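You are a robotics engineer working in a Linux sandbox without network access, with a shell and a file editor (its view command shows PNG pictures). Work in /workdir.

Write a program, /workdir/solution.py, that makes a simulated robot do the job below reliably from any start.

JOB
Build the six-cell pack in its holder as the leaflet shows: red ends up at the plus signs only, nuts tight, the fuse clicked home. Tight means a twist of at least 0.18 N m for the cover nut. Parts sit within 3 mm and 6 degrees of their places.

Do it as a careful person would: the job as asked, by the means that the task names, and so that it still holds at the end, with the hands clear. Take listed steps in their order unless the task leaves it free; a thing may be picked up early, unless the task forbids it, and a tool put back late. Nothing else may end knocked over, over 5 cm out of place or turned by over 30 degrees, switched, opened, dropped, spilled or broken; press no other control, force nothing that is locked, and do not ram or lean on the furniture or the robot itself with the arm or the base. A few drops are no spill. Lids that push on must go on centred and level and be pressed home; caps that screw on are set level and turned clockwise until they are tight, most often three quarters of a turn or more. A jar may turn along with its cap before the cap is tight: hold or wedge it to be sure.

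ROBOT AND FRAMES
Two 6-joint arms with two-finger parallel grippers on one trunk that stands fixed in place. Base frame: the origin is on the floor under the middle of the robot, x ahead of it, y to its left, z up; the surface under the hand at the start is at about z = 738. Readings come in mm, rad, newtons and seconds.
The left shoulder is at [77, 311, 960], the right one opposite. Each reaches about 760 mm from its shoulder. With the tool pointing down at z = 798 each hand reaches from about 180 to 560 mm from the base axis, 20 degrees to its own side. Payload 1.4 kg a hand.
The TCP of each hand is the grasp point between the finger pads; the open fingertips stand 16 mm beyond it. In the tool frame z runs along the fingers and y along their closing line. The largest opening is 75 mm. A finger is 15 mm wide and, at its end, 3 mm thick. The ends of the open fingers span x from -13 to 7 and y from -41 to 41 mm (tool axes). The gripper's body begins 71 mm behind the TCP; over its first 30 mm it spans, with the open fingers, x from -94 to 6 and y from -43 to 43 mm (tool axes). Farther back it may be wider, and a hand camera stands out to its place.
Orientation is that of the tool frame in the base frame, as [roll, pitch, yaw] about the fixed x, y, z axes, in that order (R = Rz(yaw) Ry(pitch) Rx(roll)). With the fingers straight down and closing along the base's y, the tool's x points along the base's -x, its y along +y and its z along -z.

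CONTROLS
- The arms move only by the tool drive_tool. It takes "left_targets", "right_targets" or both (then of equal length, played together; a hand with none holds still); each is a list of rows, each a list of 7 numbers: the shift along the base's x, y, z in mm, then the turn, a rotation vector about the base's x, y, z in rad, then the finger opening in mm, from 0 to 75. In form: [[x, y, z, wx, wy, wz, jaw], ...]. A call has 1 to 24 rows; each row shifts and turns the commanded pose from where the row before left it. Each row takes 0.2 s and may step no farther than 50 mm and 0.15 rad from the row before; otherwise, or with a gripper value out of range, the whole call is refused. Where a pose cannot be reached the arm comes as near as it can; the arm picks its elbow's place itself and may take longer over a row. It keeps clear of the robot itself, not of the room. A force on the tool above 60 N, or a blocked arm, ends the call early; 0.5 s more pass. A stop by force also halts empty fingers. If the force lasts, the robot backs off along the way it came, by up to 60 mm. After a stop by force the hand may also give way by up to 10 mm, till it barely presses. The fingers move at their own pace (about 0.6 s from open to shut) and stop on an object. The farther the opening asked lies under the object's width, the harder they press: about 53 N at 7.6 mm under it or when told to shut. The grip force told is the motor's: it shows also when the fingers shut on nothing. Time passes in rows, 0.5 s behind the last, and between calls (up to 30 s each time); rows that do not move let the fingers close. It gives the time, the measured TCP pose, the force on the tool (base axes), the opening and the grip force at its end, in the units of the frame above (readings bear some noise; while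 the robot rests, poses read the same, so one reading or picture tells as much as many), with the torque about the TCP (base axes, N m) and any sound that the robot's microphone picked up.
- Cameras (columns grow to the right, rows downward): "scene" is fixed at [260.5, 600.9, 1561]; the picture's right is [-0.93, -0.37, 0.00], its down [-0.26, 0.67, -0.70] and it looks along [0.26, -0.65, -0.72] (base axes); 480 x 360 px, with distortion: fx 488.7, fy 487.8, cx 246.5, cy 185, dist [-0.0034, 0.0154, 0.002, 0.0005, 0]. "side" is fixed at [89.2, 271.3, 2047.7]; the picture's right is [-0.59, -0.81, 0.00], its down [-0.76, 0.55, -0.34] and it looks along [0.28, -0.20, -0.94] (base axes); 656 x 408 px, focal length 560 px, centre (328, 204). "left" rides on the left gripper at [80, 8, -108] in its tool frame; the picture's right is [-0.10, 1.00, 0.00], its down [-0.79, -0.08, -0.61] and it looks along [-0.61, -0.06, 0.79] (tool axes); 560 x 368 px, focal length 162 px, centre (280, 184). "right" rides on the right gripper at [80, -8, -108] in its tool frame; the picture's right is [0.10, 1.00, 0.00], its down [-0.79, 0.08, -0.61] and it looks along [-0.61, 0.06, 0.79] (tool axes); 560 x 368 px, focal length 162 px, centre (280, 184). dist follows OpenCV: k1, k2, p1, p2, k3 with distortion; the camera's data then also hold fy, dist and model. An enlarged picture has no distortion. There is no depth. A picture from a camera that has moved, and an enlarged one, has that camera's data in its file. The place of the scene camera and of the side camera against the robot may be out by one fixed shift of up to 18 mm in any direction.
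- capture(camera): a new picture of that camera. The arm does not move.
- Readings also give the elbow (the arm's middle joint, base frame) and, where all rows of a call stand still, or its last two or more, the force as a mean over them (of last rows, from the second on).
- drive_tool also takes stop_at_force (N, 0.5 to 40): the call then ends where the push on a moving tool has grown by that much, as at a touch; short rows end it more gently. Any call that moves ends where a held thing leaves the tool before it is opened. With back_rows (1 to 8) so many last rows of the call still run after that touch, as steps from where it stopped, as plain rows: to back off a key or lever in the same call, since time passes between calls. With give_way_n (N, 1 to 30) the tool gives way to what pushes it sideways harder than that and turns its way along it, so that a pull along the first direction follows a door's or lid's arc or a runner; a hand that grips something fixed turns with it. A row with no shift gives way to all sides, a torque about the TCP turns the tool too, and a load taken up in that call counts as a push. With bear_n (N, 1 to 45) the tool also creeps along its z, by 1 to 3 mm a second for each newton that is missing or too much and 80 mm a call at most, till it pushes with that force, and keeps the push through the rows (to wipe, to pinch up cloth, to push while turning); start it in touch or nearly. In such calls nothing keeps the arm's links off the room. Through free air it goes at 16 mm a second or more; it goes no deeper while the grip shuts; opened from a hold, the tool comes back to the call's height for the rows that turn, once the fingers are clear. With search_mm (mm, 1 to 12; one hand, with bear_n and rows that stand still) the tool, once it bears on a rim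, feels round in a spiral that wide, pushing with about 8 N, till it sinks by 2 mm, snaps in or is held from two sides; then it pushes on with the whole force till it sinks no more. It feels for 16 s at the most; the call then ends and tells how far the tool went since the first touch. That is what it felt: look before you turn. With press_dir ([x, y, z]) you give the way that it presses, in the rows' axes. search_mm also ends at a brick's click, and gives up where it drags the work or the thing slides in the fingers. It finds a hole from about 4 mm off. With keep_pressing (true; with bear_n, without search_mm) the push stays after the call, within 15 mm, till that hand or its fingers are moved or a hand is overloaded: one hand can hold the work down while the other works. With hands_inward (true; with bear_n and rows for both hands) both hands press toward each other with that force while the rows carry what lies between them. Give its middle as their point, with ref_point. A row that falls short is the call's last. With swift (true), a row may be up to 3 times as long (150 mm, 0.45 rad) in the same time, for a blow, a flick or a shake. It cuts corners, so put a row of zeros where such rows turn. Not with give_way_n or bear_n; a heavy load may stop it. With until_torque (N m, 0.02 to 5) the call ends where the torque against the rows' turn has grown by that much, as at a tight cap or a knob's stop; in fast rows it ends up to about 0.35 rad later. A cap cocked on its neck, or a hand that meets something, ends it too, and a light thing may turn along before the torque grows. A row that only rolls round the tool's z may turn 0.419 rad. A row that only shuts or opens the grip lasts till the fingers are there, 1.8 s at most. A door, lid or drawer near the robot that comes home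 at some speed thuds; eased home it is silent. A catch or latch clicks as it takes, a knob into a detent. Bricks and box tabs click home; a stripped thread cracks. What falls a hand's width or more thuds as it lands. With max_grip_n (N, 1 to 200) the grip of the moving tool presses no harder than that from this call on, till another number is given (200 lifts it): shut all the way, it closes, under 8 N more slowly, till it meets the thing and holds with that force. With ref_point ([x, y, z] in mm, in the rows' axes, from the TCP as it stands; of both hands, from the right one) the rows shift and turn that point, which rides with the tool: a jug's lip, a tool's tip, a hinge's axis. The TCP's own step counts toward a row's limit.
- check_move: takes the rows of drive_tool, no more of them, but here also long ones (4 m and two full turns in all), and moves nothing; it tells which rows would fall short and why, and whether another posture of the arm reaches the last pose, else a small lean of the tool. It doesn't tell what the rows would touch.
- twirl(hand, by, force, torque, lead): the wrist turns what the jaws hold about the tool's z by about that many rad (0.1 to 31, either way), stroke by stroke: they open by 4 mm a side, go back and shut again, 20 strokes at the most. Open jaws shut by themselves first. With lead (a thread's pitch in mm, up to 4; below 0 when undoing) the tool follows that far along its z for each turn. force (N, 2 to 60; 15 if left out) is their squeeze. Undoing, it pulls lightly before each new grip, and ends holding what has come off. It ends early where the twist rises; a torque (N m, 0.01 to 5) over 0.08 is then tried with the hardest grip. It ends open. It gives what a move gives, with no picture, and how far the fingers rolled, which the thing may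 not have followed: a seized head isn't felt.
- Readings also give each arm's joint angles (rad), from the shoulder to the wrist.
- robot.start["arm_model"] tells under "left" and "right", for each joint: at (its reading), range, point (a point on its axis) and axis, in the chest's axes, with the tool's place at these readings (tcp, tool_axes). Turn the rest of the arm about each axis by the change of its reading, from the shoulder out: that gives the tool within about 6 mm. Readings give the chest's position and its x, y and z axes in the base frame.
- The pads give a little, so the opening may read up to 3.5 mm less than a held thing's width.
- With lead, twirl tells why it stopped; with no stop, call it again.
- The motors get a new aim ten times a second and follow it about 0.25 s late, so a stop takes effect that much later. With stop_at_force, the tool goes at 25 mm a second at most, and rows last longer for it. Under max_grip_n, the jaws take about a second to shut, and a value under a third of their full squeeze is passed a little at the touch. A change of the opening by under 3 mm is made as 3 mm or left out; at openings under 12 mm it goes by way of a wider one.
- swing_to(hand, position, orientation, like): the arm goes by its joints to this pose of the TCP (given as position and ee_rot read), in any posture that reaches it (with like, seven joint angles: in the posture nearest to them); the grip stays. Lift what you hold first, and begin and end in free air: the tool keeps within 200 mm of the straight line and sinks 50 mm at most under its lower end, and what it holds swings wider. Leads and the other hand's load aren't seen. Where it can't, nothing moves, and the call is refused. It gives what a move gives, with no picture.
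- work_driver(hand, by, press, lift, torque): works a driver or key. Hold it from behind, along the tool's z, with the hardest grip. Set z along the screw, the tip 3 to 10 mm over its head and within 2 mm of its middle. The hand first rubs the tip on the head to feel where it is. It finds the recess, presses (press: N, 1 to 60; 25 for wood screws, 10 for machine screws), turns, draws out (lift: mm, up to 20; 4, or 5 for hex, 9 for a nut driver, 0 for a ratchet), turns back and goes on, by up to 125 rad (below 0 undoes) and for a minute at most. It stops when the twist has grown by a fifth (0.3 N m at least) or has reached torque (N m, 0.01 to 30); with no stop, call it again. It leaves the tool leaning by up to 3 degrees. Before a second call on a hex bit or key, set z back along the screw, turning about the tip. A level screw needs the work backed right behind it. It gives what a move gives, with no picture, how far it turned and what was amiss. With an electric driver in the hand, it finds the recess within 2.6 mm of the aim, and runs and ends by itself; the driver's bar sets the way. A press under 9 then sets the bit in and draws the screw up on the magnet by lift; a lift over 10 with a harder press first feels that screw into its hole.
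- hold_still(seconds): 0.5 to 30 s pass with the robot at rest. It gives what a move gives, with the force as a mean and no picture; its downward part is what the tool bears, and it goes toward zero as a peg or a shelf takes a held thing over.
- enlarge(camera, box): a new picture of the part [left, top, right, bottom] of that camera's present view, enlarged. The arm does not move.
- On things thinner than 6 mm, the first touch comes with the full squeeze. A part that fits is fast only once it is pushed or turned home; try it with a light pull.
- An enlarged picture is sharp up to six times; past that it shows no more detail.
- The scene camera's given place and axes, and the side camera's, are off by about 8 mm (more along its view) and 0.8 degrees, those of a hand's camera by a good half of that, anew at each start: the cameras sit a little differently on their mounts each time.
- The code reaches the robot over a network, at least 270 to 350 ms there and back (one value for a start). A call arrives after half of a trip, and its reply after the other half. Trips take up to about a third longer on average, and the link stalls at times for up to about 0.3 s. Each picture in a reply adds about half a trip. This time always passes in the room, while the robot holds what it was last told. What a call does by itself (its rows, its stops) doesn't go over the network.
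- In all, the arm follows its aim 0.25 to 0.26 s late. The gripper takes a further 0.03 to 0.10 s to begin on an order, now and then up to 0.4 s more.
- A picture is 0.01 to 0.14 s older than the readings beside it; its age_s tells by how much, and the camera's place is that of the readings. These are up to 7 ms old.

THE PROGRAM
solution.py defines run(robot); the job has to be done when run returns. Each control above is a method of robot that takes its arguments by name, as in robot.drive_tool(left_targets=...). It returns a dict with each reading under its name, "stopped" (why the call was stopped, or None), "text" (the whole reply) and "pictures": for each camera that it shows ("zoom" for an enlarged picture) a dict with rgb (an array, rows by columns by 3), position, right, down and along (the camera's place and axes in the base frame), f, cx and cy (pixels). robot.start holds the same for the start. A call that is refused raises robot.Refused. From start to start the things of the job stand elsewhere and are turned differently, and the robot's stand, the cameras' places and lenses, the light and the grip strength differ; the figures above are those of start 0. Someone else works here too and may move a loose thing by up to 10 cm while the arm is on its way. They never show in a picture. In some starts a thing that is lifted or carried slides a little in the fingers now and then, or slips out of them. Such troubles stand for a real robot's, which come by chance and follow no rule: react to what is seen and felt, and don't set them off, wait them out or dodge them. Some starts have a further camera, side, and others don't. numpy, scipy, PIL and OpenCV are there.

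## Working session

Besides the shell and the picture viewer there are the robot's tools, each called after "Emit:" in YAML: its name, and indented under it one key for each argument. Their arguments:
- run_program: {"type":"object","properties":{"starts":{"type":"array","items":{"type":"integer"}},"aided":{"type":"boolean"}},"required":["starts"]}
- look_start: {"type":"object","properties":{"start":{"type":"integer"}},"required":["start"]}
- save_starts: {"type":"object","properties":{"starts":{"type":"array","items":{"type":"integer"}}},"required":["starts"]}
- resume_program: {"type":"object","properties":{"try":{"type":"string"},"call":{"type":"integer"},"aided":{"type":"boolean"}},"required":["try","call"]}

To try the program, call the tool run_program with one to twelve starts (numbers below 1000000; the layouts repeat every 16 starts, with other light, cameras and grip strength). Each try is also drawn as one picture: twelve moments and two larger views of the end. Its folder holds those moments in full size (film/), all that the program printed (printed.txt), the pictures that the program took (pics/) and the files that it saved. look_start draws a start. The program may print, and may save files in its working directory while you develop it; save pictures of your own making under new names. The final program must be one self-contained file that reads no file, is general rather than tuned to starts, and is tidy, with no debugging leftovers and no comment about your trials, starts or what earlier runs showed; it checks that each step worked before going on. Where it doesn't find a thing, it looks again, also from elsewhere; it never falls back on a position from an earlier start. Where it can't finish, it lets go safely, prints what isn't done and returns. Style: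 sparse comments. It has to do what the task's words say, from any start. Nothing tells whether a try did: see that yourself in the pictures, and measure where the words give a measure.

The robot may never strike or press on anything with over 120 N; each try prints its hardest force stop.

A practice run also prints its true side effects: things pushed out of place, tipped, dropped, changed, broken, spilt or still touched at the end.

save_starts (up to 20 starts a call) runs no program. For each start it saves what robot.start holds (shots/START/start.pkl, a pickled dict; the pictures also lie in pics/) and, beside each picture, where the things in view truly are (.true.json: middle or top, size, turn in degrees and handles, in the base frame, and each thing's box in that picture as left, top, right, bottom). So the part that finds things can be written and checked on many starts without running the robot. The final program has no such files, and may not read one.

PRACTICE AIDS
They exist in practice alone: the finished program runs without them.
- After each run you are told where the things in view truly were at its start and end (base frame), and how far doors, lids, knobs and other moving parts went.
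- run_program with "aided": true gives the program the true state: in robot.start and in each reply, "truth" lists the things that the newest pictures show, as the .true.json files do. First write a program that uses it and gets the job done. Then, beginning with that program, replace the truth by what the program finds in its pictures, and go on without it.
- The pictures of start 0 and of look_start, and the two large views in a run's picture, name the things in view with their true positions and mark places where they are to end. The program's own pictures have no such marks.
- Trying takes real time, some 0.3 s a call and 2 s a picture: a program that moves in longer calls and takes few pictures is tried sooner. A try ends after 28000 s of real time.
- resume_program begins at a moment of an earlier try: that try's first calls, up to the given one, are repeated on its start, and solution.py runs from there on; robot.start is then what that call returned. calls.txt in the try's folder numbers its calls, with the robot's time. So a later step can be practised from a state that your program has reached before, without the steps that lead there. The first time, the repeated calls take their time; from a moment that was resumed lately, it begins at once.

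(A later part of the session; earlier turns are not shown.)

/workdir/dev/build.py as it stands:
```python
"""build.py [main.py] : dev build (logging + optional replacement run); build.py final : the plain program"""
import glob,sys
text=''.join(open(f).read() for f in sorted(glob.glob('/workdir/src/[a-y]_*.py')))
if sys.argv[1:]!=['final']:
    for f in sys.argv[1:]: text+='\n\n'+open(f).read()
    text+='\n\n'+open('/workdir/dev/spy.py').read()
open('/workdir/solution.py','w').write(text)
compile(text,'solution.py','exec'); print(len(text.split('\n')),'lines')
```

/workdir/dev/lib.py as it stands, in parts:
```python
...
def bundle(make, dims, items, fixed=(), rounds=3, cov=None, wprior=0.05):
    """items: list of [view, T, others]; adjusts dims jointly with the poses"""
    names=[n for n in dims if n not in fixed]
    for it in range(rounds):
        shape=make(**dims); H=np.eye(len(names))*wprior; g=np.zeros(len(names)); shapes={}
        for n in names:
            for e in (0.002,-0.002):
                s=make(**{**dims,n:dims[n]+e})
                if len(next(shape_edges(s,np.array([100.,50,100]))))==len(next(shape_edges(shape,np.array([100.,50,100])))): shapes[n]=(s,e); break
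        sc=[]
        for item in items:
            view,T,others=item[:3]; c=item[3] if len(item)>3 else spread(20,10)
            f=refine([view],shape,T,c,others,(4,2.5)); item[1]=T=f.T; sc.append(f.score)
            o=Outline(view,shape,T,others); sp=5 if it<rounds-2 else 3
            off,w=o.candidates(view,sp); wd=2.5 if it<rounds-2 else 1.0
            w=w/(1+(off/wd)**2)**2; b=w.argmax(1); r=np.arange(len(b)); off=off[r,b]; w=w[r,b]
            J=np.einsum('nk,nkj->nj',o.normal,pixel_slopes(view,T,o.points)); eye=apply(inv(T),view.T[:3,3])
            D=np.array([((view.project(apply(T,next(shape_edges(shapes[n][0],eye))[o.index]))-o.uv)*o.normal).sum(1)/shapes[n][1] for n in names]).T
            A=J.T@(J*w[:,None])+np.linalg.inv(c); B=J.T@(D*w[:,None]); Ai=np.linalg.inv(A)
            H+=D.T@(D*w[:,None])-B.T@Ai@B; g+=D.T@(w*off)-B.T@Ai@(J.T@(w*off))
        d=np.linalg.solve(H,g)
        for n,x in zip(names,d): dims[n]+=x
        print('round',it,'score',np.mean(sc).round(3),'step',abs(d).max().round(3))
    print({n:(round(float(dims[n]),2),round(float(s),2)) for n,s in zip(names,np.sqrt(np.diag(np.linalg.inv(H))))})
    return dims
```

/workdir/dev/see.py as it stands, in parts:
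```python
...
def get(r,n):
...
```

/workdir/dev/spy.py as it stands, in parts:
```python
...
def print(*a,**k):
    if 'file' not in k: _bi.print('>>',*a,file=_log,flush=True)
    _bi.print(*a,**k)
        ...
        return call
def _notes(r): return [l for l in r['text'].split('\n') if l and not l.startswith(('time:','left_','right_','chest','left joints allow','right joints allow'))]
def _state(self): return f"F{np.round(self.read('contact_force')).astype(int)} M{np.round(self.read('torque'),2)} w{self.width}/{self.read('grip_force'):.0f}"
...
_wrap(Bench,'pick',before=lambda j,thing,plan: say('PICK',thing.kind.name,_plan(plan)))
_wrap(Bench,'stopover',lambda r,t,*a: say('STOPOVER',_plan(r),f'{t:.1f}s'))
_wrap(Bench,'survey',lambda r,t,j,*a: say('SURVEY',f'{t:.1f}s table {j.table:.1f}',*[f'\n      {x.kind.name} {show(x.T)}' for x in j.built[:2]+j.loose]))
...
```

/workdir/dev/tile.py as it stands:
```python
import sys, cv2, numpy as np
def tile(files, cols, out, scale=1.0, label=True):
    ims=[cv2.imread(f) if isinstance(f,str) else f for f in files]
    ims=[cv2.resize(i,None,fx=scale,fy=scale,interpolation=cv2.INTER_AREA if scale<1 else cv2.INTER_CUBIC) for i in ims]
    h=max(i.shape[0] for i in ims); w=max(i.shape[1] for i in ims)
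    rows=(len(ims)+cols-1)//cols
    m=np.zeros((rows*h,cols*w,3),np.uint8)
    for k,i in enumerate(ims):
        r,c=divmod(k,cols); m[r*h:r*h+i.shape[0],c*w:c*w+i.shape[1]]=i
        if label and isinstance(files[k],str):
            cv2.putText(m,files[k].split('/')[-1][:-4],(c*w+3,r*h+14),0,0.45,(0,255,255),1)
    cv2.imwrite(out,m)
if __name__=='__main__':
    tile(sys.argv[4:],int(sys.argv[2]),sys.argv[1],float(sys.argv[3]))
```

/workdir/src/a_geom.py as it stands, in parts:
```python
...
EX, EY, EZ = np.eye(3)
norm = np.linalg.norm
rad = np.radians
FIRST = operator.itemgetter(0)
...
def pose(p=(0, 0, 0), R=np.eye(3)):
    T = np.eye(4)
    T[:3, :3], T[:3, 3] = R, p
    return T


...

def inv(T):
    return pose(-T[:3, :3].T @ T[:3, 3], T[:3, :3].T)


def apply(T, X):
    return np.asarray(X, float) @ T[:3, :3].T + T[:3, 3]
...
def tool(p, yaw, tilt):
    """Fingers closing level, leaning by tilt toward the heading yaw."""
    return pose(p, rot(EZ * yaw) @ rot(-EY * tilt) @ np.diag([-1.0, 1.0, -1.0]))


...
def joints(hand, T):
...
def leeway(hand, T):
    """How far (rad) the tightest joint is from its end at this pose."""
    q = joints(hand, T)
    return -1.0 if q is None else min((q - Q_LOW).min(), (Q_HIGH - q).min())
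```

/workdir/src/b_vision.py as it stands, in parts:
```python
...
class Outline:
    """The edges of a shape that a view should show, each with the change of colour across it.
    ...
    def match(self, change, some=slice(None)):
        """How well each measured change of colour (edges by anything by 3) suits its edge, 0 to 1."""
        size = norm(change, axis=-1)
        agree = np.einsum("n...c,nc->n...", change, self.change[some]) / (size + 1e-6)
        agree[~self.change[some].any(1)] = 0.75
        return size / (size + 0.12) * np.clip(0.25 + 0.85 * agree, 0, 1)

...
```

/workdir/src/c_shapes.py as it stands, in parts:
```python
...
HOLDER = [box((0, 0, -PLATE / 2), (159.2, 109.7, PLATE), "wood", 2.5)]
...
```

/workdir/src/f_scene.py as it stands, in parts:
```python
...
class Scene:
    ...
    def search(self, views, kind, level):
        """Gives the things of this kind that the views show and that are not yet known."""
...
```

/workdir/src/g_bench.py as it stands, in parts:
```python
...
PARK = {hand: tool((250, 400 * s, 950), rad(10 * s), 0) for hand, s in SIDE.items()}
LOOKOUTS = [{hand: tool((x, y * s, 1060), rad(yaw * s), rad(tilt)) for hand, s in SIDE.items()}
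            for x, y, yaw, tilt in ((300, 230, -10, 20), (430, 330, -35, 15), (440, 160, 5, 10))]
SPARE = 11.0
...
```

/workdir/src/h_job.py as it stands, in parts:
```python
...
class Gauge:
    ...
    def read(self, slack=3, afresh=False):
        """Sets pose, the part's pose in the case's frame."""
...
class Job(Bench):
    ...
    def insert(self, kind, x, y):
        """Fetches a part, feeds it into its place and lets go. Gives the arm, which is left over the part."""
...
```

```bash
cd /workdir; grep -nE "^#(7[2-9]|8[0-5]) |@7[2-9] " runs/027_start7/log.txt | cut -c1-170; grep -A6 "^SURVEY" runs/027_start7/log.txt | tail -3;  grep -A16 "^SURVEY" runs/027_start7/log.txt | grep "red-up"; cd dev; python see.py 027.0 3 1 163 193 219p
```

```text
110:#72 r cross<park n20 [ 250. -400.  950.] y-10 t-0 miss[ 0.7 -0.  -2.4] F[2 1 0] M[-0.01 -0.06 -0.02] w29.6/0 
111:#73 l cross<travel n20 [507.4 183.9 860.9] y-15 t60 miss[-0.8 -0.5  0.5] F[1 0 2] M[ 0.02  0.07 -0.01] w32.6/0 
112:  @74 sight<pick PLUS_CELL s0.91 n221 [513.6 178.5 733.7] [-0.  -0.2 75. ] moved[-2.1 -3.4 -2.1] 0.1s
113:#75 l pick<fetch n4 [505.7 180.4 828.8] y-15 t60 miss[0.4 0.1 1.5] F[-3  1  1] M[ 0.02 -0.05  0.01] w32.6/0 
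114:#76 l trim<pick n1 [505.7 180.4 828.8] y-15 t60 miss[ 0.7 -0.4  0.5] F[0 0 1] M[-0.01 -0.01 -0.02] w32.6/0 
115:  @77 sight<pick PLUS_CELL s0.91 n215 [513.3 178.4 732.8] [ 0.3 -0.2 75. ] moved[-0.3 -0.2 -0.8] 0.1s
116:#78 l pick<fetch n4 [505.7 180.2 800.3] y-15 t60 miss[-0.2 -0.4 -0.3] F[-1  1  1] M[ 0.02  0.05 -0.03] w32.6/0 
117:#79 l pick<fetch grip 0 F[0 0 0] M[ 0.01 -0.03  0.  ] w19.6/55
119:#80 l pick<fetch n5 [505.7 180.2 840.3] y-15 t60 miss[ 1.2  0.  -3.8] F[1 0 0] M[0.02 0.02 0.02] w0.0/37 
121:#81 l let_go<withdraw grip 12 F[0 0 0] M[ 0.01 -0.02  0.01] w11.8/0
122:#82 l let_go<withdraw n4 [506.9 180.2 881.5] y-15 t60 miss[-1.7 -0.  -2.1] F[ 0  0 -1] M[-0.03 -0.06  0.01] w11.8/0 
123:#83 l cross<park n20 [250. 400. 950.] y10 t-0 miss[-0.9 -0.2 -0.7] F[ 0 -1  0] M[-0.01 -0.02  0.02] w11.8/0 
124:#84 l cross<overlook n12 [ 300.  230. 1060.] y-10 t20 miss[ 0.9 -0.3 -0.6] F[ 0  1 -1] M[-0.02 -0.02 -0.06] w11.8/0 
125:#85 l overlook<survey grip 75 F[0 0 0] M[ 0.   -0.01 -0.01] w75.1/0
      red-down cell [492.4  89.3 742.4] [ 0.1 -0.5 -2.1] 
      red-down cell [562.   84.7 743. ] [ 0.1 -0.6 -2.1] 
      red-down cell [601.2  85.9 743.6] [-0.  -0.5 -2.1] 
      red-up cell [618.6 164.1 735.9] [ 0.  -0.3 -0. ] 
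      red-up cell [515.7 181.9 735.7] [ 0.1 -0.4  0. ] 
      red-up cell [432.8 161.1 735.5] [ 0.3 -0.4  0. ] 
      red-up cell [616.7 162.4 734.9] [ 0.1 -0.4 -0. ] 
      red-up cell [515.7 186.9 733.5] [ 0.  -0.1 75. ] 
PICK red-up cell left ease 1.67 w21.0 from [507.9 188.9 800.9] y-15 t60 to [ 481.6 -107.   832.3] y13 t60
```

View /workdir/out/a.png

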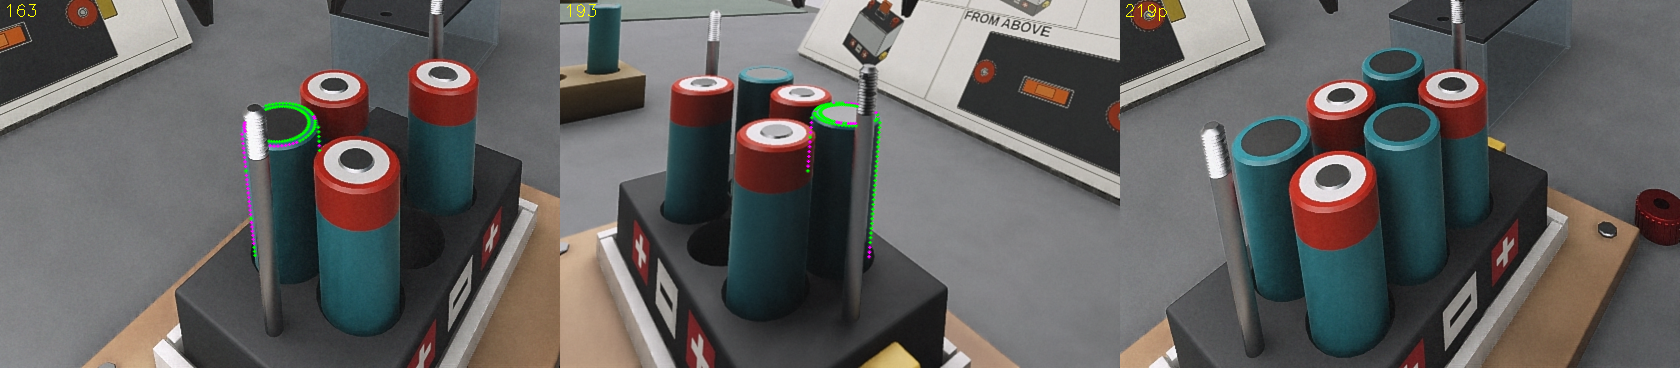

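```bash
cd /workdir/dev; cat > /tmp/t.py <<'E'
import sys; sys.path.insert(0,'/workdir/dev')
from see import *
for n in (193,219):
    v=get('027.0',n); x=v.fits[-1]
    for T in (x['guesses'][0],x['T']):
        o=Outline(v,x['shape'],T,x['others']); print(n,len(o.uv),(~o.faint).sum(),np.linalg.det(T),len(Outline(v,x['shape'],T).uv))
    print([(len(s),T[:3,3].round(),round(np.linalg.det(T),4)) for s,T,g in x['others']])
E
python /tmp/t.py
```

```text
193 170 55 0.9908873972934141 282
193 133 34 0.990887397293415 280
[(4, array([ 532., -100.,  871.]), np.float64(1.0)), (9, array([529., -71., 751.]), np.float64(0.9906)), (18, array([528., -71., 751.]), np.float64(0.9909)), (5, array([540., -72., 754.]), np.float64(0.9909)), (5, array([519., -45., 755.]), np.float64(0.9909)), (5, array([513., -94., 755.]), np.float64(0.9909)), (4, array([543., -48., 755.]), np.float64(0.9909)), (5, array([ 569., -232.,  743.]), np.float64(0.9931)), (4, array([427., -78., 741.]), np.float64(0.9931)), (4, array([ 460., -154.,  742.]), np.float64(0.9931))]
219 153 3 0.9625182618062337 246
219 153 3 0.9625182618062337 246
[(4, array([512., -67., 877.]), np.float64(1.0)), (9, array([529., -72., 751.]), np.float64(0.952)), (18, array([528., -72., 751.]), np.float64(0.9667)), (5, array([540., -73., 755.]), np.float64(0.9667)), (5, array([518., -47., 755.]), np.float64(0.9667)), (5, array([513., -95., 755.]), np.float64(0.9667)), (4, array([542., -49., 755.]), np.float64(0.9667)), (4, array([537., -97., 755.]), np.float64(0.9667)), (5, array([ 569., -231.,  743.]), np.float64(0.9709)), (2, array([464.,  62., 741.]), np.float64(0.9709)), (3, array([403., -25., 743.]), np.float64(0.9709)), (4, array([428., -79., 742.]), np.float64(0.9709)), (4, array([ 460., -155.,  742.]), np.float64(0.9709))]
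```

```bash
cd /workdir; python - <<'E'
s=open('src/a_geom.py').read()
s=s.replace('''def inv(T):
    return pose(-T[:3, :3].T @ T[:3, 3], T[:3, :3].T)


''','').replace("norm = np.linalg.norm\n","inv, norm = np.linalg.inv, np.linalg.norm\n")
open('src/a_geom.py','w').write(s)
E
sed -i 's/np\.linalg\.inv(/inv(/g' src/[b-h]_*.py; cd dev; cat > /tmp/t.py <<'E'
import sys; sys.path.insert(0,'/workdir/dev')
from lib import *
for x,y,z,yaw,tilt in ((300, 230,1060, -10, 20), (430, 330,1060, -35, 15), (440, 160,1060, 5, 10),(400,380,1000,-35,25),(420,130,1000,0,25),(400,380,1020,-35,30),(420,130,1020,0,30),(400,400,1060,-35,35),(420,140,1060,0,35)):
    T=tool((x,y,z),rad(yaw),rad(tilt)); print(x,y,z,yaw,tilt,round(leeway('left',T),2), joints('left',T))
E
python /tmp/t.py
cat > /workdir/dev/lg.py <<'E'
"""lg.py RUN.START [from to] [-v] : compact log. no range = overview"""
import sys,glob,re
a=[x for x in sys.argv[1:] if x[0]!='-']; v='-v' in sys.argv
for d in sorted(glob.glob(f'/workdir/runs/{a[0].replace(".","_start")}'+('' if '.' in a[0] else '_*'))):
    L=open(d+'/log.txt').read().split('\n'); n=0; print('==',d[14:])
    if len(a)==1:
        out=''
        for l in L:
            if m:=re.match(r'(?:#|  @)(\d+)',l): n=int(m[1])
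            if m:=re.match(r'STEP (\d+) call (\d+)',l): out+=f' |{m[1]}@{m[2]}'
            elif l.startswith('STOPOVER'): out+=' via'+'-'*('None' in l)
            elif m:=re.match(r'PICK .* (l|r)\w+ ease (\S+) .* t(\S+) to .* t(\S+)',l): out+=f' {m[1]}{float(m[2]):.1f}'
            elif l.startswith('>>'): out+=f'\n   {n} '+l[:150]+'\n'
            elif 'NOTE' in l and 'torque' not in l and 'held thing left' not in l: out+=f'\n   '+l.strip()[:130]+'\n'
            elif l.startswith(('calls','Traceback')) or 'Error' in l: out+=' '+l
        print(out.replace('\n\n','\n')); continue
    for l in L:
        if m:=re.match(r'(?:#|  @)(\d+)',l): n=int(m[1])
        if not int(a[1])<=n<=int(a[2]): continue
        m=re.search(r' s(\d\.\d+) n(\d+)',l)
        if not v and m and ('anchor' in l or 'read<' in l) and float(m[1])>0.6: continue
        if not v: l=re.sub(r' hold .*| M\[.*?\]|<\w+| \d+\.\ds$','',l) if 'tighten' not in l else l
        print(re.sub(r' +',' ',l).replace('[ ','[').replace('. ',' ').replace('.]',']').replace(' ]',']')[:190])
E
```

```text
300 230 1060 -10 20 0.22 [ 0.29 -0.19  1.67  1.31  1.61  0.11]
430 330 1060 -35 15 -0.01 [-0.08  0.41  0.98  1.55  1.4  -0.68]
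440 160 1060 5 10 -1.0 None
400 380 1000 -35 25 0.41 [-0.3   0.14  1.59  1.13  1.23 -0.86]
420 130 1000 0 25 0.5 [0.48 0.27 1.44 1.03 1.77 0.44]
400 380 1020 -35 30 0.4 [-0.34  0.1   1.57  1.14  1.15 -0.88]
420 130 1020 0 30 0.54 [0.49 0.21 1.47 0.99 1.81 0.44]
400 400 1060 -35 35 0.27 [-0.43  0.13  1.4   1.27  1.05 -0.95]
420 140 1060 0 35 0.51 [0.49 0.14 1.42 1.03 1.84 0.41]
```

```bash
cd /workdir; python - <<'E'
s=open('src/g_bench.py').read()
s=s.replace("tool((x, y * s, 1060)","tool((x, y * s, z)").replace("for x, y, yaw, tilt in ((300, 230, -10, 20), (430, 330, -35, 15), (440, 160, 5, 10))","for x, y, z, yaw, tilt in ((300, 230, 1060, -10, 20), (400, 380, 1020, -35, 30), (420, 140, 1020, 0, 30))")
open('src/g_bench.py','w').write(s)
E
python dev/build.py
```

```text
1661 lines
```

Emit:
run_program:
  starts: [0,2,3]
  aided: true

```text
start 0: the program ran to its end; ended at 1827 s after 1061 calls; force stops 0; side effects: none; picture: runs/028_start0/film.png
truly, at the start (base frame, mm): round cell middle [355.0, 91.0, 773.0], turned 73.0 degrees; round cell middle [462.0, 180.0, 779.0], turned 180.0 degrees; round cell middle [426.0, 180.0, 779.0], turned 180.0 degrees; round cell middle [534.0, 179.0, 779.0], turned 180.0 degrees; round cell middle [637.0, 9.0, 773.0], turned -22.0 degrees; round cell middle [570.0, 179.0, 779.0], turned 180.0 degrees; contact board middle [298.0, -80.0, 742.0], turned 0.0 degrees; pack cover middle [569.0, -236.0, 772.0], turned 86.0 degrees; cover nut middle [429.0, -84.0, 744.0], turned 43.0 degrees; cover nut middle [461.0, -161.0, 744.0], turned 156.0 degrees; plug-in fuse middle [398.0, -25.0, 743.0], turned -121.0 degrees; cell case middle [530.0, -80.0, 795.0], turned -97.0 degrees; fuse block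 middle [466.0, 58.0, 747.0], turned -97.0 degrees; cell block middle [480.0, 179.0, 751.0], turned 0.0 degrees
truly, at the end (base frame, mm): round cell middle [543.0, -76.0, 786.0], turned 39.0 degrees; round cell middle [546.0, -51.0, 786.0], turned 144.0 degrees; round cell middle [522.0, -49.0, 786.0], turned 139.0 degrees; round cell middle [540.0, -100.0, 786.0], turned 173.0 degrees; round cell middle [515.0, -97.0, 786.0], turned -15.0 degrees; round cell middle [519.0, -73.0, 786.0], turned 143.0 degrees; contact board middle [531.0, -74.0, 825.0], turned -97.0 degrees; pack cover middle [531.0, -75.0, 811.0], turned 84.0 degrees; cover nut middle [525.0, -121.0, 838.0], turned 20.0 degrees; cover nut middle [536.0, -29.0, 838.0], turned 144.0 degrees; plug-in fuse middle [531.0, -75.0, 849.0], turned 84.0 degrees; cell block middle [478.0, 180.0, 751.0], turned 0.0 degrees; fuse block middle [466.0, 58.0, 747.0], turned -97.0 degrees
contact board: the contact board is not as it was seen
fuse: the right arm was stopped (stopped in row 6 (right hand): the arm was blocked (hand on something outside); the commanded pose is now the measured one)
fuse: the right arm was stopped (stopped in row 6 (right hand): the arm was blocked (hand on something outside); the commanded pose is now the measured one)
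fuse: no hand can take the fuse as it lies
fuse: the right arm was stopped (stopped in row 6 (right hand): the arm was blocked (hand on something outside); the commanded pose is now the measured one)
fuse: the right arm was stopped (stopped in row 6 (right hand): the arm was blocked (hand on something outside); the commanded pose is now the measured one)
fuse: the right arm was stopped (stopped in row 6 (right hand): the arm was blocked (hand on something outside); the commanded pose is now the measured one)
Stopping: the fuse could not be fitted.
Not done: fuse

start 2: the program ran to its end; ended at 467 s after 285 calls; force stops 0; side effects: none; picture: runs/028_start2/film.png
truly, at the start (base frame, mm): round cell middle [329.0, 263.0, 744.0], turned 70.0 degrees; round cell middle [475.0, 244.0, 774.0], turned 169.0 degrees; round cell middle [285.0, 232.0, 768.0], turned -142.0 degrees; round cell middle [546.0, 230.0, 774.0], turned 169.0 degrees; round cell middle [368.0, 343.0, 768.0], turned 79.0 degrees; round cell middle [581.0, 223.0, 774.0], turned 169.0 degrees; contact board middle [383.0, -232.0, 737.0], turned 105.0 degrees; pack cover middle [623.0, -262.0, 767.0], turned -98.0 degrees; cover nut middle [318.0, 36.0, 739.0], turned 7.0 degrees; cover nut middle [467.0, -119.0, 739.0], turned -180.0 degrees; plug-in fuse middle [259.0, 89.0, 738.0], turned 13.0 degrees; cell case middle [506.0, 21.0, 790.0], turned -96.0 degrees; fuse block middle [440.0, 158.0, 742.0], turned -96.0 degrees; cell block middle [493.0, 241.0, 746.0], turned -11.0 degrees
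truly, at the end (base frame, mm): round cell middle [329.0, 263.0, 744.0], turned 70.0 degrees; round cell middle [475.0, 244.0, 774.0], turned 169.0 degrees; round cell middle [496.0, 51.0, 781.0], turned 153.0 degrees; round cell middle [546.0, 230.0, 774.0], turned 169.0 degrees; round cell middle [518.0, 24.0, 781.0], turned 28.0 degrees; round cell middle [581.0, 223.0, 774.0], turned 169.0 degrees; contact board middle [383.0, -232.0, 737.0], turned 105.0 degrees; pack cover middle [623.0, -262.0, 767.0], turned -98.0 degrees; cover nut middle [318.0, 36.0, 739.0], turned 7.0 degrees; cover nut middle [467.0, -119.0, 739.0], turned -180.0 degrees; plug-in fuse middle [259.0, 89.0, 738.0], turned 13.0 degrees; cell block middle [493.0, 241.0, 746.0], turned -11.0 degrees; fuse block middle [440.0, 158.0, 742.0], turned -96.0 degrees
red-up cell: the fingers missed the red-up cell
red-up cell: the fingers missed the red-up cell
red-up cell: the fingers missed the red-up cell
red-up cell: the fingers missed the red-up cell
red-up cell: the fingers missed the red-up cell
red-up cell: the fingers missed the red-up cell
Stopping: the red-up cell could not be fitted.
Not done: red-up cell, red-down cell, red-down cell, red-down cell, contact board, cover, nut, nut, fuse

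start 3: the program ran to its end; ended at 1469 s after 895 calls; force stops 0; side effects: none; picture: runs/028_start3/film.png
truly, at the start (base frame, mm): round cell middle [415.0, 414.0, 765.0], turned -156.0 degrees; round cell middle [524.0, 263.0, 771.0], turned -180.0 degrees; round cell middle [367.0, 138.0, 765.0], turned 40.0 degrees; round cell middle [596.0, 264.0, 771.0], turned -180.0 degrees; round cell middle [632.0, 341.0, 765.0], turned -129.0 degrees; round cell middle [632.0, 264.0, 771.0], turned -180.0 degrees; contact board middle [315.0, -6.0, 734.0], turned -129.0 degrees; pack cover middle [457.0, -262.0, 763.0], turned 76.0 degrees; cover nut middle [446.0, -33.0, 736.0], turned 126.0 degrees; cover nut middle [481.0, -87.0, 736.0], turned 141.0 degrees; plug-in fuse middle [512.0, 191.0, 739.0], turned -29.0 degrees; fuse block middle [483.0, 190.0, 739.0], turned -96.0 degrees; cell block middle [542.0, 264.0, 743.0], turned 0.0 degrees; cell case middle [529.0, 59.0, 787.0], turned -92.0 degrees
truly, at the end (base frame, mm): round cell middle [518.0, 89.0, 778.0], turned -157.0 degrees; round cell middle [541.0, 39.0, 778.0], turned 134.0 degrees; round cell middle [541.0, 63.0, 778.0], turned 32.0 degrees; round cell middle [517.0, 63.0, 778.0], turned 133.0 degrees; round cell middle [517.0, 39.0, 778.0], turned -147.0 degrees; round cell middle [542.0, 88.0, 778.0], turned 132.0 degrees; contact board middle [529.0, 64.0, 817.0], turned -91.0 degrees; pack cover middle [530.0, 64.0, 802.0], turned 89.0 degrees; cover nut middle [530.0, 109.0, 830.0], turned 66.0 degrees; cover nut middle [528.0, 17.0, 830.0], turned 126.0 degrees; plug-in fuse middle [512.0, 191.0, 739.0], turned -29.0 degrees; fuse block middle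 [483.0, 190.0, 739.0], turned -96.0 degrees; cell block middle [541.0, 264.0, 743.0], turned 0.0 degrees
red-down cell: the red-down cell is not in its place
red-down cell: the red-down cell does not go in
fuse: no hand can take the fuse as it lies
fuse: no hand can take the fuse as it lies
fuse: no hand can take the fuse as it lies
fuse: no hand can take the fuse as it lies
fuse: no hand can take the fuse as it lies
fuse: no hand can take the fuse as it lies
Stopping: the fuse could not be fitted.
Not done: fuse
```

```bash
cd /workdir; python dev/lg.py 028 | cut -c1-260 | grep -v "no hand can\|fingers missed"
```

```text
== 028_start0
 |0@43 r2.1 |1@75 r2.0 |2@107 l1.9 |3@142 l1.4 |4@171 r1.3 |5@207 l1.4 |6@258 r0.8
   260 >> contact board: the contact board is not as it was seen
 r0.8 |7@325 r1.4 |8@377 r2.1 |9@508 r2.0 |10@645 r2.0
   NOTE 714 heard: snap
   NOTE 723 stops so far: 1 stopped in row 6 (right hand): the arm was blocked (hand on something outside); the commanded pose is now
   NOTE 724 stops so far: 1
   724 >> fuse: the right arm was stopped (stopped in row 6 (right hand): the arm was blocked (hand on something outside); the commanded pose is now the meas
   NOTE 725 stops so far: 1
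   NOTE 726 stops so far: 1
   NOTE 727 stops so far: 1
   NOTE 728 stops so far: 1
   NOTE 729 stops so far: 1
   NOTE 730 stops so far: 1
   NOTE 743 stops so far: 1
   NOTE 744 stops so far: 1
   NOTE 757 stops so far: 1
   NOTE 758 stops so far: 1
   NOTE 771 stops so far: 1
   NOTE 772 stops so far: 1
   NOTE 775 stops so far: 1
   NOTE 778 stops so far: 1
   NOTE 779 stops so far: 1
   NOTE 783 stops so far: 1
   NOTE 784 stops so far: 1
   NOTE 785 stops so far: 1
   NOTE 786 stops so far: 1
   NOTE 787 stops so far: 1
   NOTE 788 stops so far: 1
   NOTE 789 stops so far: 1
   NOTE 790 stops so far: 1
   NOTE 791 stops so far: 1
   NOTE 792 stops so far: 1
   NOTE 793 stops so far: 1
   NOTE 794 stops so far: 1
   NOTE 795 stops so far: 1
   NOTE 796 stops so far: 1
   NOTE 797 stops so far: 1
   NOTE 798 stops so far: 1
   NOTE 799 stops so far: 2 stopped in row 6 (right hand): the arm was blocked (hand on something outside); the commanded pose is now
   NOTE 800 stops so far: 2
   800 >> fuse: the right arm was stopped (stopped in row 6 (right hand): the arm was blocked (hand on something outside); the commanded pose is now the meas
   NOTE 801 stops so far: 2
   NOTE 802 stops so far: 2
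   NOTE 803 stops so far: 2
   NOTE 804 stops so far: 2
   NOTE 805 stops so far: 2
   NOTE 806 stops so far: 2
   NOTE 819 stops so far: 2
   NOTE 820 stops so far: 2
 via- via-
   NOTE 833 stops so far: 2
   NOTE 834 stops so far: 2
   NOTE 835 stops so far: 2
   NOTE 836 stops so far: 2
   NOTE 849 stops so far: 2
   NOTE 850 stops so far: 2
   NOTE 863 stops so far: 2
   NOTE 864 stops so far: 2
   NOTE 877 stops so far: 2
   NOTE 878 stops so far: 2
   NOTE 881 stops so far: 2
   NOTE 884 stops so far: 2
   NOTE 885 stops so far: 2
   NOTE 889 stops so far: 2
   NOTE 890 stops so far: 2
   NOTE 891 stops so far: 2
   NOTE 892 stops so far: 2
   NOTE 893 stops so far: 2
   NOTE 894 stops so far: 2
   NOTE 895 stops so far: 2
   NOTE 896 stops so far: 2
   NOTE 897 stops so far: 2
   NOTE 898 stops so far: 2
   NOTE 899 stops so far: 2
   NOTE 900 stops so far: 2
   NOTE 901 stops so far: 2
   NOTE 902 stops so far: 2
   NOTE 903 stops so far: 2
   NOTE 904 stops so far: 2
   NOTE 905 stops so far: 3 stopped in row 6 (right hand): the arm was blocked (hand on something outside); the commanded pose is now
   NOTE 906 stops so far: 3
   906 >> fuse: the right arm was stopped (stopped in row 6 (right hand): the arm was blocked (hand on something outside); the commanded pose is now the meas
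   NOTE 907 stops so far: 3
   NOTE 908 stops so far: 3
   NOTE 909 stops so far: 3
   NOTE 910 stops so far: 3
   NOTE 911 stops so far: 3
   NOTE 912 stops so far: 3
   NOTE 925 stops so far: 3
   NOTE 926 stops so far: 3
   NOTE 939 stops so far: 3
   NOTE 940 stops so far: 3
   NOTE 953 stops so far: 3
   NOTE 954 stops so far: 3
   NOTE 957 stops so far: 3
   NOTE 960 stops so far: 3
   NOTE 961 stops so far: 3
   NOTE 965 stops so far: 3
   NOTE 966 stops so far: 3
   NOTE 967 stops so far: 3
   NOTE 968 stops so far: 3
   NOTE 969 stops so far: 3
   NOTE 970 stops so far: 3
   NOTE 971 stops so far: 3
   NOTE 972 stops so far: 3
   NOTE 973 stops so far: 3
   NOTE 974 stops so far: 3
   NOTE 975 stops so far: 3
   NOTE 976 stops so far: 3
   NOTE 977 stops so far: 3
   NOTE 978 stops so far: 3
   NOTE 979 stops so far: 3
   NOTE 980 stops so far: 3
   NOTE 981 stops so far: 4 stopped in row 6 (right hand): the arm was blocked (hand on something outside); the commanded pose is now
   NOTE 982 stops so far: 4
   982 >> fuse: the right arm was stopped (stopped in row 6 (right hand): the arm was blocked (hand on something outside); the commanded pose is now the meas
   NOTE 983 stops so far: 4
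   NOTE 984 stops so far: 4
   NOTE 985 stops so far: 4
   NOTE 986 stops so far: 4
   NOTE 987 stops so far: 4
   NOTE 988 stops so far: 4
   NOTE 1001 stops so far: 4
   NOTE 1002 stops so far: 4
   NOTE 1015 stops so far: 4
   NOTE 1016 stops so far: 4
   NOTE 1029 stops so far: 4
   NOTE 1030 stops so far: 4
   NOTE 1033 stops so far: 4
   NOTE 1036 stops so far: 4
   NOTE 1037 stops so far: 4
   NOTE 1041 stops so far: 4
   NOTE 1042 stops so far: 4
   NOTE 1043 stops so far: 4
   NOTE 1044 stops so far: 4
   NOTE 1045 stops so far: 4
   NOTE 1046 stops so far: 4
   NOTE 1047 stops so far: 4
   NOTE 1048 stops so far: 4
   NOTE 1049 stops so far: 4
   NOTE 1050 stops so far: 4
   NOTE 1051 stops so far: 4
   NOTE 1052 stops so far: 4
   NOTE 1053 stops so far: 4
   NOTE 1054 stops so far: 4
   NOTE 1055 stops so far: 4
   NOTE 1056 stops so far: 4
   NOTE 1057 stops so far: 5 stopped in row 6 (right hand): the arm was blocked (hand on something outside); the commanded pose is no
   NOTE 1058 stops so far: 5
   1058 >> fuse: the right arm was stopped (stopped in row 6 (right hand): the arm was blocked (hand on something outside); the commanded pose is now the meas
   1058 >> Stopping: the fuse could not be fitted.
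   NOTE 1059 stops so far: 5
   NOTE 1060 stops so far: 5
   NOTE 1061 stops so far: 5
   1061 >> Not done: fuse
 calls 1061 real 2095.74 cpu 113.32
== 028_start2
 |0@42 l2.1 |1@76 r2.0 |2@112 via l1.4
   NOTE 117 left hand out of reach, approached as far as the arm can: row 2 (row 2: the arm would meet the robot's body; short by 7.0
   NOTE 118 left hand out of reach, approached as far as the arm can: row 2 (row 2: the arm would meet the robot's body; short by 6.0
   NOTE 122 left hand out of reach, approached as far as the arm can: row 1 (row 1: the arm would meet the robot's body; short by 7.0
 via l1.4
 via l1.4
 via l1.4
 via l1.4
 via l1.4
   284 >> Stopping: the red-up cell could not be fitted.
   285 >> Not done: red-up cell, red-down cell, red-down cell, red-down cell, contact board, cover, nut, nut, fuse
 calls 285 real 343.77 cpu 49.21
== 028_start3
 |0@42 l2.1 |1@76 l2.0 |2@106 l2.0 |3@134 l1.3
   165 >> red-down cell: the red-down cell is not in its place
 |4@216 l1.0
   311 >> red-down cell: the red-down cell does not go in
 r1.4 |5@363 l1.4 |6@392 l1.8 |7@440 r1.4 |8@505 r2.0 |9@673 l2.0 |10@813 via- via-
 via- via-
 via- via-
 via- via-
 via- via-
 via- via-
   881 >> Stopping: the fuse could not be fitted.
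   895 >> Not done: fuse
 calls 895 real 1729.15 cpu 128.68
```

```bash
cd /workdir; sed -i "s/'chest','left joints/'chest','stops so far','left joints/" dev/spy.py; sed -i -E '/^   NOTE [0-9]+ stops so far: [0-9]+$/d' runs/028_*/log.txt; python dev/lg.py 028.0 645 724
```

```text
== 028_start0
#645 r tighten<finish n5 [534.4 -30.8 897.7] y96 t45 miss[0.5 1.4 1.8] F[0 0 0] M[-0.01 -0.03 0] w28.6/0 
STEP 10 call 645 t=953/1225 cpu 64
PICK fuse right ease 1.96 w29 from [390.6 -15.5 753.7] y148 t-22 to [517.3 -69.6 865.6] y-6 t70
#646 r cross n24 [390.6 -15.5 804.6] y148 t-22 miss[-0.7 1.8 3.5] F[0 0 0] w39.6/0 
 @647 sight FUSE s0.83 n236 [398.5 -22.3 745] [93.7 0.1 -120.2] moved[-4.7 1.1 3.9]
#648 r pick n3 [385.4 -14.8 778.2] y150 t-24 miss[0 2.3 4.1] F[1 2 0] w39.6/0 
#649 r trim n1 [385.4 -14.8 778.2] y150 t-24 miss[0.1 -0.8 -0.8] F[0 0 1] w39.6/0 
 @650 sight FUSE s0.81 n211 [397.9 -21.9 745.3] [94.3 -1.1 -120.1] moved[-0.5 0.4 0.2]
#651 r pick n3 [384.8 -14.1 757.4] y150 t-24 miss[0.4 -2.7 2.3] F[-1 -3 2] w39.5/0 
#652 r trim n1 [384.8 -14.1 757.4] y150 t-24 miss[-0 -2.1 2.4] F[-2 -2 3] w39.5/0 
#653 r trim n1 [384.8 -14.1 757.4] y150 t-24 miss[-0.3 -1.8 2.2] F[-1 -3 4] w39.5/0 
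#654 r trim n1 [384.8 -14.1 757.4] y150 t-24 miss[0.7 -2.9 1.9] F[-2 -2 4] w39.5/0 
#655 r pick grip 0 F[-1 0 4] w28.1/53
#656 r pick n5 [384.8 -14.1 797.4] y150 t-24 miss[-3.4 -2.3 -13.2] F[-1 0 -3] w28.1/53 
 @657 sight_held FUSE s0.80 n166 [392.2 -24.2 769.4] [93.3 -2.6 -119.8] moved[0.8 -2.8 1.2]
#659 r cross n44 [516.5 -69.2 886.4] y-6 t70 miss[-2.2 4.4 -7.5] F[-2 -2 2] w28.1/53 
#660 l cross n23 [545.1 90.8 942.3] y-35 t45 miss[2.4 -1.3 2.9] F[0 1 0] w75.0/0 
 @662 anchor HOLDER s0.00 n0 [529 -70.3 748.9] [-0.4 -0.1 -96.3] moved[0 0 0]
 @662 anchor CASE s0.00 n0 [528.8 -70.1 749] [-0.4 -0.1 -95.7] moved[0 0 0]
 @663 anchor HOLDER s0.00 n0 [529 -70.6 750.3] [0 0 -96.5] moved[0 0 0]
 @664 anchor HOLDER s0.00 n0 [530.2 -71 749.1] [-0.3 -0.2 -95.9] moved[0 0 0]
 @664 anchor CASE s0.00 n0 [530 -70.7 749.1] [-0.3 -0.2 -95.1] moved[0 0 0]
 @664 anchor COVER s0.59 n117 [529.6 -71.3 780.2] [0.3 0.1 85.1] moved[-0.5 -0.6 0]
 GAUGE [-5.8 -0.5 117.3] [6.7 -0.2 0.5]
#665 r feed n9 [515.4 -71 874.7] y-5 t63 miss[0.4 -1.8 -2.7] F[0 0 0] w28.1/53 
 @666 anchor HOLDER s0.00 n0 [529.2 -70.2 748.8] [-0.4 0 -96.3] moved[0 0 0]
 @666 anchor CASE s0.00 n0 [528.9 -70 748.8] [-0.4 0 -95.5] moved[0 0 0]
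 @667 anchor HOLDER s0.00 n0 [529.9 -71.2 749.2] [-0.3 -0.2 -95.8] moved[0 0 0]
 @667 anchor CASE s0.00 n0 [529.6 -70.9 749.2] [-0.3 -0.2 -95.1] moved[0 0 0]
 GAUGE [1.7 0.1 107.7] [-1.1 0.4 -0.3]
#668 r feed n2 [515.1 -69.7 874] y-5 t64 miss[-0.4 -1.6 -1.7] F[0 0 1] w28.1/53 
 @669 anchor HOLDER s0.00 n0 [529.1 -70 748.7] [-0.3 0.1 -96.3] moved[0 0 0]
 @669 anchor CASE s0.00 n0 [528.8 -69.8 748.7] [-0.3 0.1 -95.5] moved[0 0 0]
 @670 anchor HOLDER s0.00 n0 [529 -71.8 750.1] [-0.2 -0.2 -95.8] moved[0 0 0]
 @670 anchor CASE s0.00 n0 [528.7 -71.6 750.1] [-0.2 -0.1 -95.1] moved[0 0 0]
 GAUGE [1.5 0 108.1] [0.2 -0.1 0.7]
#671 r feed n1 [515.1 -68.4 873.5] y-6 t64 miss[-1 -1.9 -2.6] F[-4 -4 2] w28.1/53 {'load': -0.4}
 @672 anchor HOLDER s0.00 n0 [529.1 -70 748.7] [-0.3 0.1 -96.3] moved[0 0 0]
 @672 anchor CASE s0.00 n0 [528.9 -69.8 748.7] [-0.3 0.1 -95.5] moved[0 0 0]
 @673 anchor HOLDER s0.00 n0 [528.3 -70.6 749.7] [-0.2 -0.2 -95.9] moved[0 0 0]
 @673 anchor CASE s0.00 n0 [528 -70.3 749.7] [-0.2 -0.2 -95.1] moved[0 0 0]
 GAUGE [1.5 -0.2 107.2] [-0.5 -0.1 -0.8]
#674 r feed n2 [515.1 -67.5 872.9] y-5 t64 miss[-1 -2.9 -2.3] F[0 0 3] w28.1/53 {'load': -0.4}
 @675 anchor HOLDER s0.00 n0 [529.2 -70 748.7] [-0.3 0.1 -96.3] moved[0 0 0]
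 @675 anchor CASE s0.00 n0 [528.9 -69.8 748.7] [-0.3 0.1 -95.5] moved[0 0 0]
 @676 anchor HOLDER s0.00 n0 [528.6 -70.3 749.8] [-0.1 -0.3 -95.9] moved[0 0 0]
 @676 anchor CASE s0.00 n0 [528.3 -70.1 749.8] [-0.1 -0.3 -95.1] moved[0 0 0]
 GAUGE [1.4 -0.2 107.1] [-0.9 -0.2 -0.3]
#677 r feed n2 [515 -66.6 872.2] y-4 t65 miss[-0.4 -4.4 -1.9] F[1 2 1] w28.1/53 {'load': -0.8}
 @678 anchor HOLDER s0.00 n0 [529.2 -70 748.7] [-0.3 0.1 -96.3] moved[0 0 0]
 @678 anchor CASE s0.00 n0 [528.9 -69.8 748.7] [-0.3 0.1 -95.5] moved[0 0 0]
 @679 anchor HOLDER s0.00 n0 [529 -70.8 749.6] [-0 -0.3 -95.9] moved[0 0 0]
 @679 anchor CASE s0.00 n0 [528.7 -70.6 749.6] [-0 -0.3 -95.1] moved[0 0 0]
 GAUGE [1.3 -0 106.7] [-1.3 0.2 0.1]
#680 r feed n2 [514.6 -65.6 871.4] y-5 t67 miss[-1.2 -4.2 -2.4] F[1 -1 2] w28.1/53 {'load': -1.2}
 @681 anchor HOLDER s0.00 n0 [529.2 -70 748.7] [-0.3 0.1 -96.3] moved[0 0 0]
 @681 anchor CASE s0.00 n0 [529 -69.8 748.7] [-0.3 0.1 -95.5] moved[0 0 0]
 @682 anchor HOLDER s0.00 n0 [529.2 -71 749.4] [0.1 -0.5 -95.8] moved[0 0 0]
 @682 anchor CASE s0.00 n0 [528.9 -70.8 749.4] [0.1 -0.5 -95] moved[0 0 0]
 GAUGE [1 -0.4 106.3] [0 -0 0.2]
#683 r feed n1 [515 -65 870.9] y-5 t67 miss[-1.5 -4.6 -2.6] F[-2 -1 2] w28.1/52 {'load': -1.2}
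 @684 anchor HOLDER s0.00 n0 [529.2 -70 748.7] [-0.3 0.1 -96.3] moved[0 0 0]
 @684 anchor CASE s0.00 n0 [529 -69.7 748.7] [-0.3 0.1 -95.5] moved[0 0 0]
 @685 anchor HOLDER s0.00 n0 [528.8 -70.7 749.4] [0.1 -0.6 -95.7] moved[0 0 0]
 @685 anchor CASE s0.00 n0 [528.5 -70.4 749.4] [0.1 -0.6 -95] moved[0 0 0]
 GAUGE [0.9 -0.9 105.7] [-0.9 0 -0]
#686 r feed n2 [515.6 -64.6 866] y-5 t67 miss[-0.8 -5.4 1.7] F[-2 -1 3] w28.1/53 {'load': -0.4}
 @687 anchor HOLDER s0.00 n0 [529.3 -70 748.7] [-0.3 0.1 -96.3] moved[0 0 0]
 @687 anchor CASE s0.00 n0 [529.1 -69.8 748.7] [-0.3 0.1 -95.5] moved[0 0 0]
 @688 anchor HOLDER s0.00 n0 [529 -70.6 749.4] [0.1 -0.6 -95.7] moved[0 0 0]
 @688 anchor CASE s0.00 n0 [528.7 -70.4 749.4] [0.1 -0.6 -94.9] moved[0 0 0]
 GAUGE [0.5 0.1 105.1] [0.6 -0.4 -0.4]
#689 r feed n2 [515.4 -64.6 862] y-4 t67 miss[-0.2 -5.4 4.6] F[-3 -2 2] w28.1/53 {'load': -0.4}
 @690 anchor HOLDER s0.00 n0 [529.7 -69.9 748.7] [-0.3 0.1 -96.3] moved[0 0 0]
 @690 anchor CASE s0.00 n0 [529.4 -69.7 748.7] [-0.3 0.1 -95.5] moved[0 0 0]
 @691 anchor HOLDER s0.00 n0 [530.4 -71.7 749.5] [0.3 -0.6 -95.7] moved[0 0 0]
 @691 anchor CASE s0.00 n0 [530.1 -71.4 749.5] [0.3 -0.6 -94.9] moved[0 0 0]
 @691 anchor COVER s0.50 n105 [531.1 -71.2 780.1] [-0.4 0.4 84.8] moved[0.7 -0.1 -0.4]
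 GAUGE [0.2 0.4 103.7] [0.1 -0.3 -1]
#692 r feed n2 [514.7 -65.1 859.3] y-3 t67 miss[0.9 -5 6.5] F[-3 -1 4] w28.1/53 {'load': -0.4}
 @693 anchor HOLDER s0.00 n0 [529.7 -69.9 748.6] [-0.4 0.1 -96.3] moved[0 0 0]
 @693 anchor CASE s0.00 n0 [529.5 -69.7 748.6] [-0.4 0.1 -95.5] moved[0 0 0]
 @694 anchor HOLDER s0.00 n0 [530.4 -71.7 749.5] [0.3 -0.6 -95.7] moved[0 0 0]
 @694 anchor CASE s0.00 n0 [530.1 -71.4 749.5] [0.3 -0.6 -94.9] moved[0 0 0]
 GAUGE [-0.1 -1.6 103.5] [-0.8 -1.6 -0.5]
#695 r feed n3 [516 -66 858.7] y-3 t68 miss[0.5 -4.9 7] F[-3 0 4] w28.1/53 {'load': -0.8}
 @696 anchor HOLDER s0.00 n0 [530 -70.1 748.6] [-0.5 0.1 -96.3] moved[0 0 0]
 @696 anchor CASE s0.00 n0 [529.7 -69.8 748.6] [-0.5 0.1 -95.6] moved[0 0 0]
 @696 anchor COVER s0.59 n213 [532.1 -70.2 780] [0.5 -0 84.2] moved[1.4 -0.1 0.4]
 @696 read FUSE s0.53 n18 [531.3 -70.5 853.2] [-1.1 -0.8 84.4] moved[1.3 -0.3 1.1]
 @697 anchor HOLDER s0.00 n0 [531.2 -71.5 749.2] [-0.1 -0.3 -95.5] moved[0 0 0]
 @697 anchor CASE s0.00 n0 [530.9 -71.3 749.2] [-0.1 -0.3 -94.7] moved[0 0 0]
 GAUGE [-0.1 0 102.8] [1 0.8 -0.2]
#698 r insert n1 [516 -66 858.7] y-3 t68 miss[1.7 -5.1 7.5] F[-6 -3 4] w28.1/53 
#699 r let_go grip 38 F[-2 0 1] w38.1/0
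#700 r let_go n4 [516 -66 903.7] y-3 t68 miss[-0.1 -2.4 -5.4] F[0 0 -2] w38.1/0 
 @701 anchor HOLDER s0.00 n0 [529 -70.6 750.3] [0 0 -96.5] moved[0 0 0]
 @701 anchor CASE s0.00 n0 [528.7 -70.4 750.3] [0 0 -95.7] moved[0 0 0]
 @702 rise FUSE s0.76 n123 [528 -71.3 853.5] [0.3 -0.8 84.1] moved[-0 0.2 2.5]
 RISE fuse 103.47
#703 l cross n23 [250 400 950] y10 t-0 miss[3.7 -2.1 -0.4] F[1 0 0] w75.0/0 
#704 r cross n13 [526.9 -70.2 925.8] y-6 t25 miss[0.9 -1.1 0.8] F[0 1 0] w38.1/0 
#705 r press grip 0 F[-3 -1 0] w0.0/40
 @707 rise FUSE s0.66 n103 [529.8 -71.8 852.5] [1 -0.5 83.8] moved[0.2 0 -0.6]
 RISE fuse 102.9
#709 r press n4 [528.5 -71.7 897.5] y-6 t25 miss[0.3 -1.8 -2] F[-4 -2 -1] w0.0/40 
#710 r trim n1 [528.5 -71.7 897.5] y-6 t25 miss[0.4 -0.5 0.3] F[-2 0 -1] w0.0/40 
#711 r press n3 [528.5 -71.7 889.5] y-6 t25 miss[1.3 1.2 1.9] F[1 1 1] w0.0/40 
#712 r press n6 [528.5 -71.7 889.5] y-6 t25 miss[1.2 0.5 1] F[-2 -1 2] w0.0/40 {'load': -3.0}
#713 r press n6 [528.5 -71.7 889.5] y-6 t25 miss[1.8 1.3 -1] F[-1 -1 5] w0.0/40 {'load': -7.0}
 NOTE 714 heard: snap
#714 r press n6 [528.5 -71.7 889.5] y-6 t25 miss[0.4 0.6 -6.4] F[2 1 9] w0.0/40 {'load': -11.0}
#715 r press n6 [528.5 -71.7 889.5] y-6 t25 miss[-0.7 0.8 -7.5] F[2 1 12] w0.0/40 {'load': -15.0}
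#716 r press n6 [528.5 -71.7 889.5] y-6 t25 miss[-1.5 0.5 -8.5] F[1 1 16] w0.0/41 {'load': -19.0}
#717 r press n6 [528.5 -71.7 889.5] y-6 t25 miss[-2.6 1.6 -9.9] F[-1 -2 19] w0.0/40 {'load': -23.0}
#718 r press n6 [528.5 -71.7 889.5] y-6 t25 miss[-3.6 -0 -12.5] F[1 1 22] w0.0/40 {'load': -27.0}
#719 r press n6 [528.5 -71.7 889.5] y-6 t25 miss[-4.5 -1.5 -18.3] F[-2 0 24] w0.0/40 {'load': -31.0}
#720 r press n6 [528.5 -71.7 889.5] y-6 t25 miss[-5 -1 -19] F[1 1 29] w0.0/40 {'load': -35.0}
#721 r press n6 [528.5 -71.7 889.5] y-6 t25 miss[-5.6 -1.2 -20] F[0 0 32] w0.0/41 {'load': -39.0}
#722 r press n6 [528.5 -71.7 889.5] y-6 t25 miss[-5.5 -1.4 -21] F[-2 -1 35] w0.0/40 {'load': -43.0}
 NOTE 723 stops so far: 1 stopped in row 6 (right hand): the arm was blocked (hand on something outside); the commanded pose is now the measured one
#723 r press n6 [528.5 -71.7 889.5] y-6 t25 miss[5.6 2 -4.9] F[-2 -1 0] w0.0/40 
#724 r press n8 [534.1 -69.7 884.6] y-6 t26 miss[-2.8 -1.5 -1.3] F[-5 -2 2] w0.0/40 
>> fuse: the right arm was stopped (stopped in row 6 (right hand): the arm was blocked (hand on something outside); the commanded pose is now the measured one)
```

```bash
cd /workdir/dev; grep -m2 "HOLDER s0.00" ../runs/028_start0/log.txt | cut -c1-80; grep -c "HOLDER s0.00" ../runs/028_start3/log.txt; cat > /tmp/t.py <<'E'
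import sys; sys.path.insert(0,'/workdir/dev')
from see import *
for n in (701,):
    v=get('028.0',n); x=v.fits[0]
    for T in (x['guesses'][0],):
        o=Outline(v,x['shape'],T,x['others']); print(n,len(o.uv),(~o.faint).sum(),np.linalg.det(T),len(Outline(v,x['shape'],T).uv))
E
python /tmp/t.py; python see.py 028.0 3 1 661 662 663 697 701 707
```

```text
  @393 anchor<read HOLDER s0.00 n0 [530.1 -71.6 752.8] [ -0.1  -0.2 -96.3] moved
  @395 anchor<read HOLDER s0.00 n0 [529.3 -71.4 750.1] [ -0.3  -0.1 -96.6] moved
24
701 0 0 0.9999999999999996 255
```

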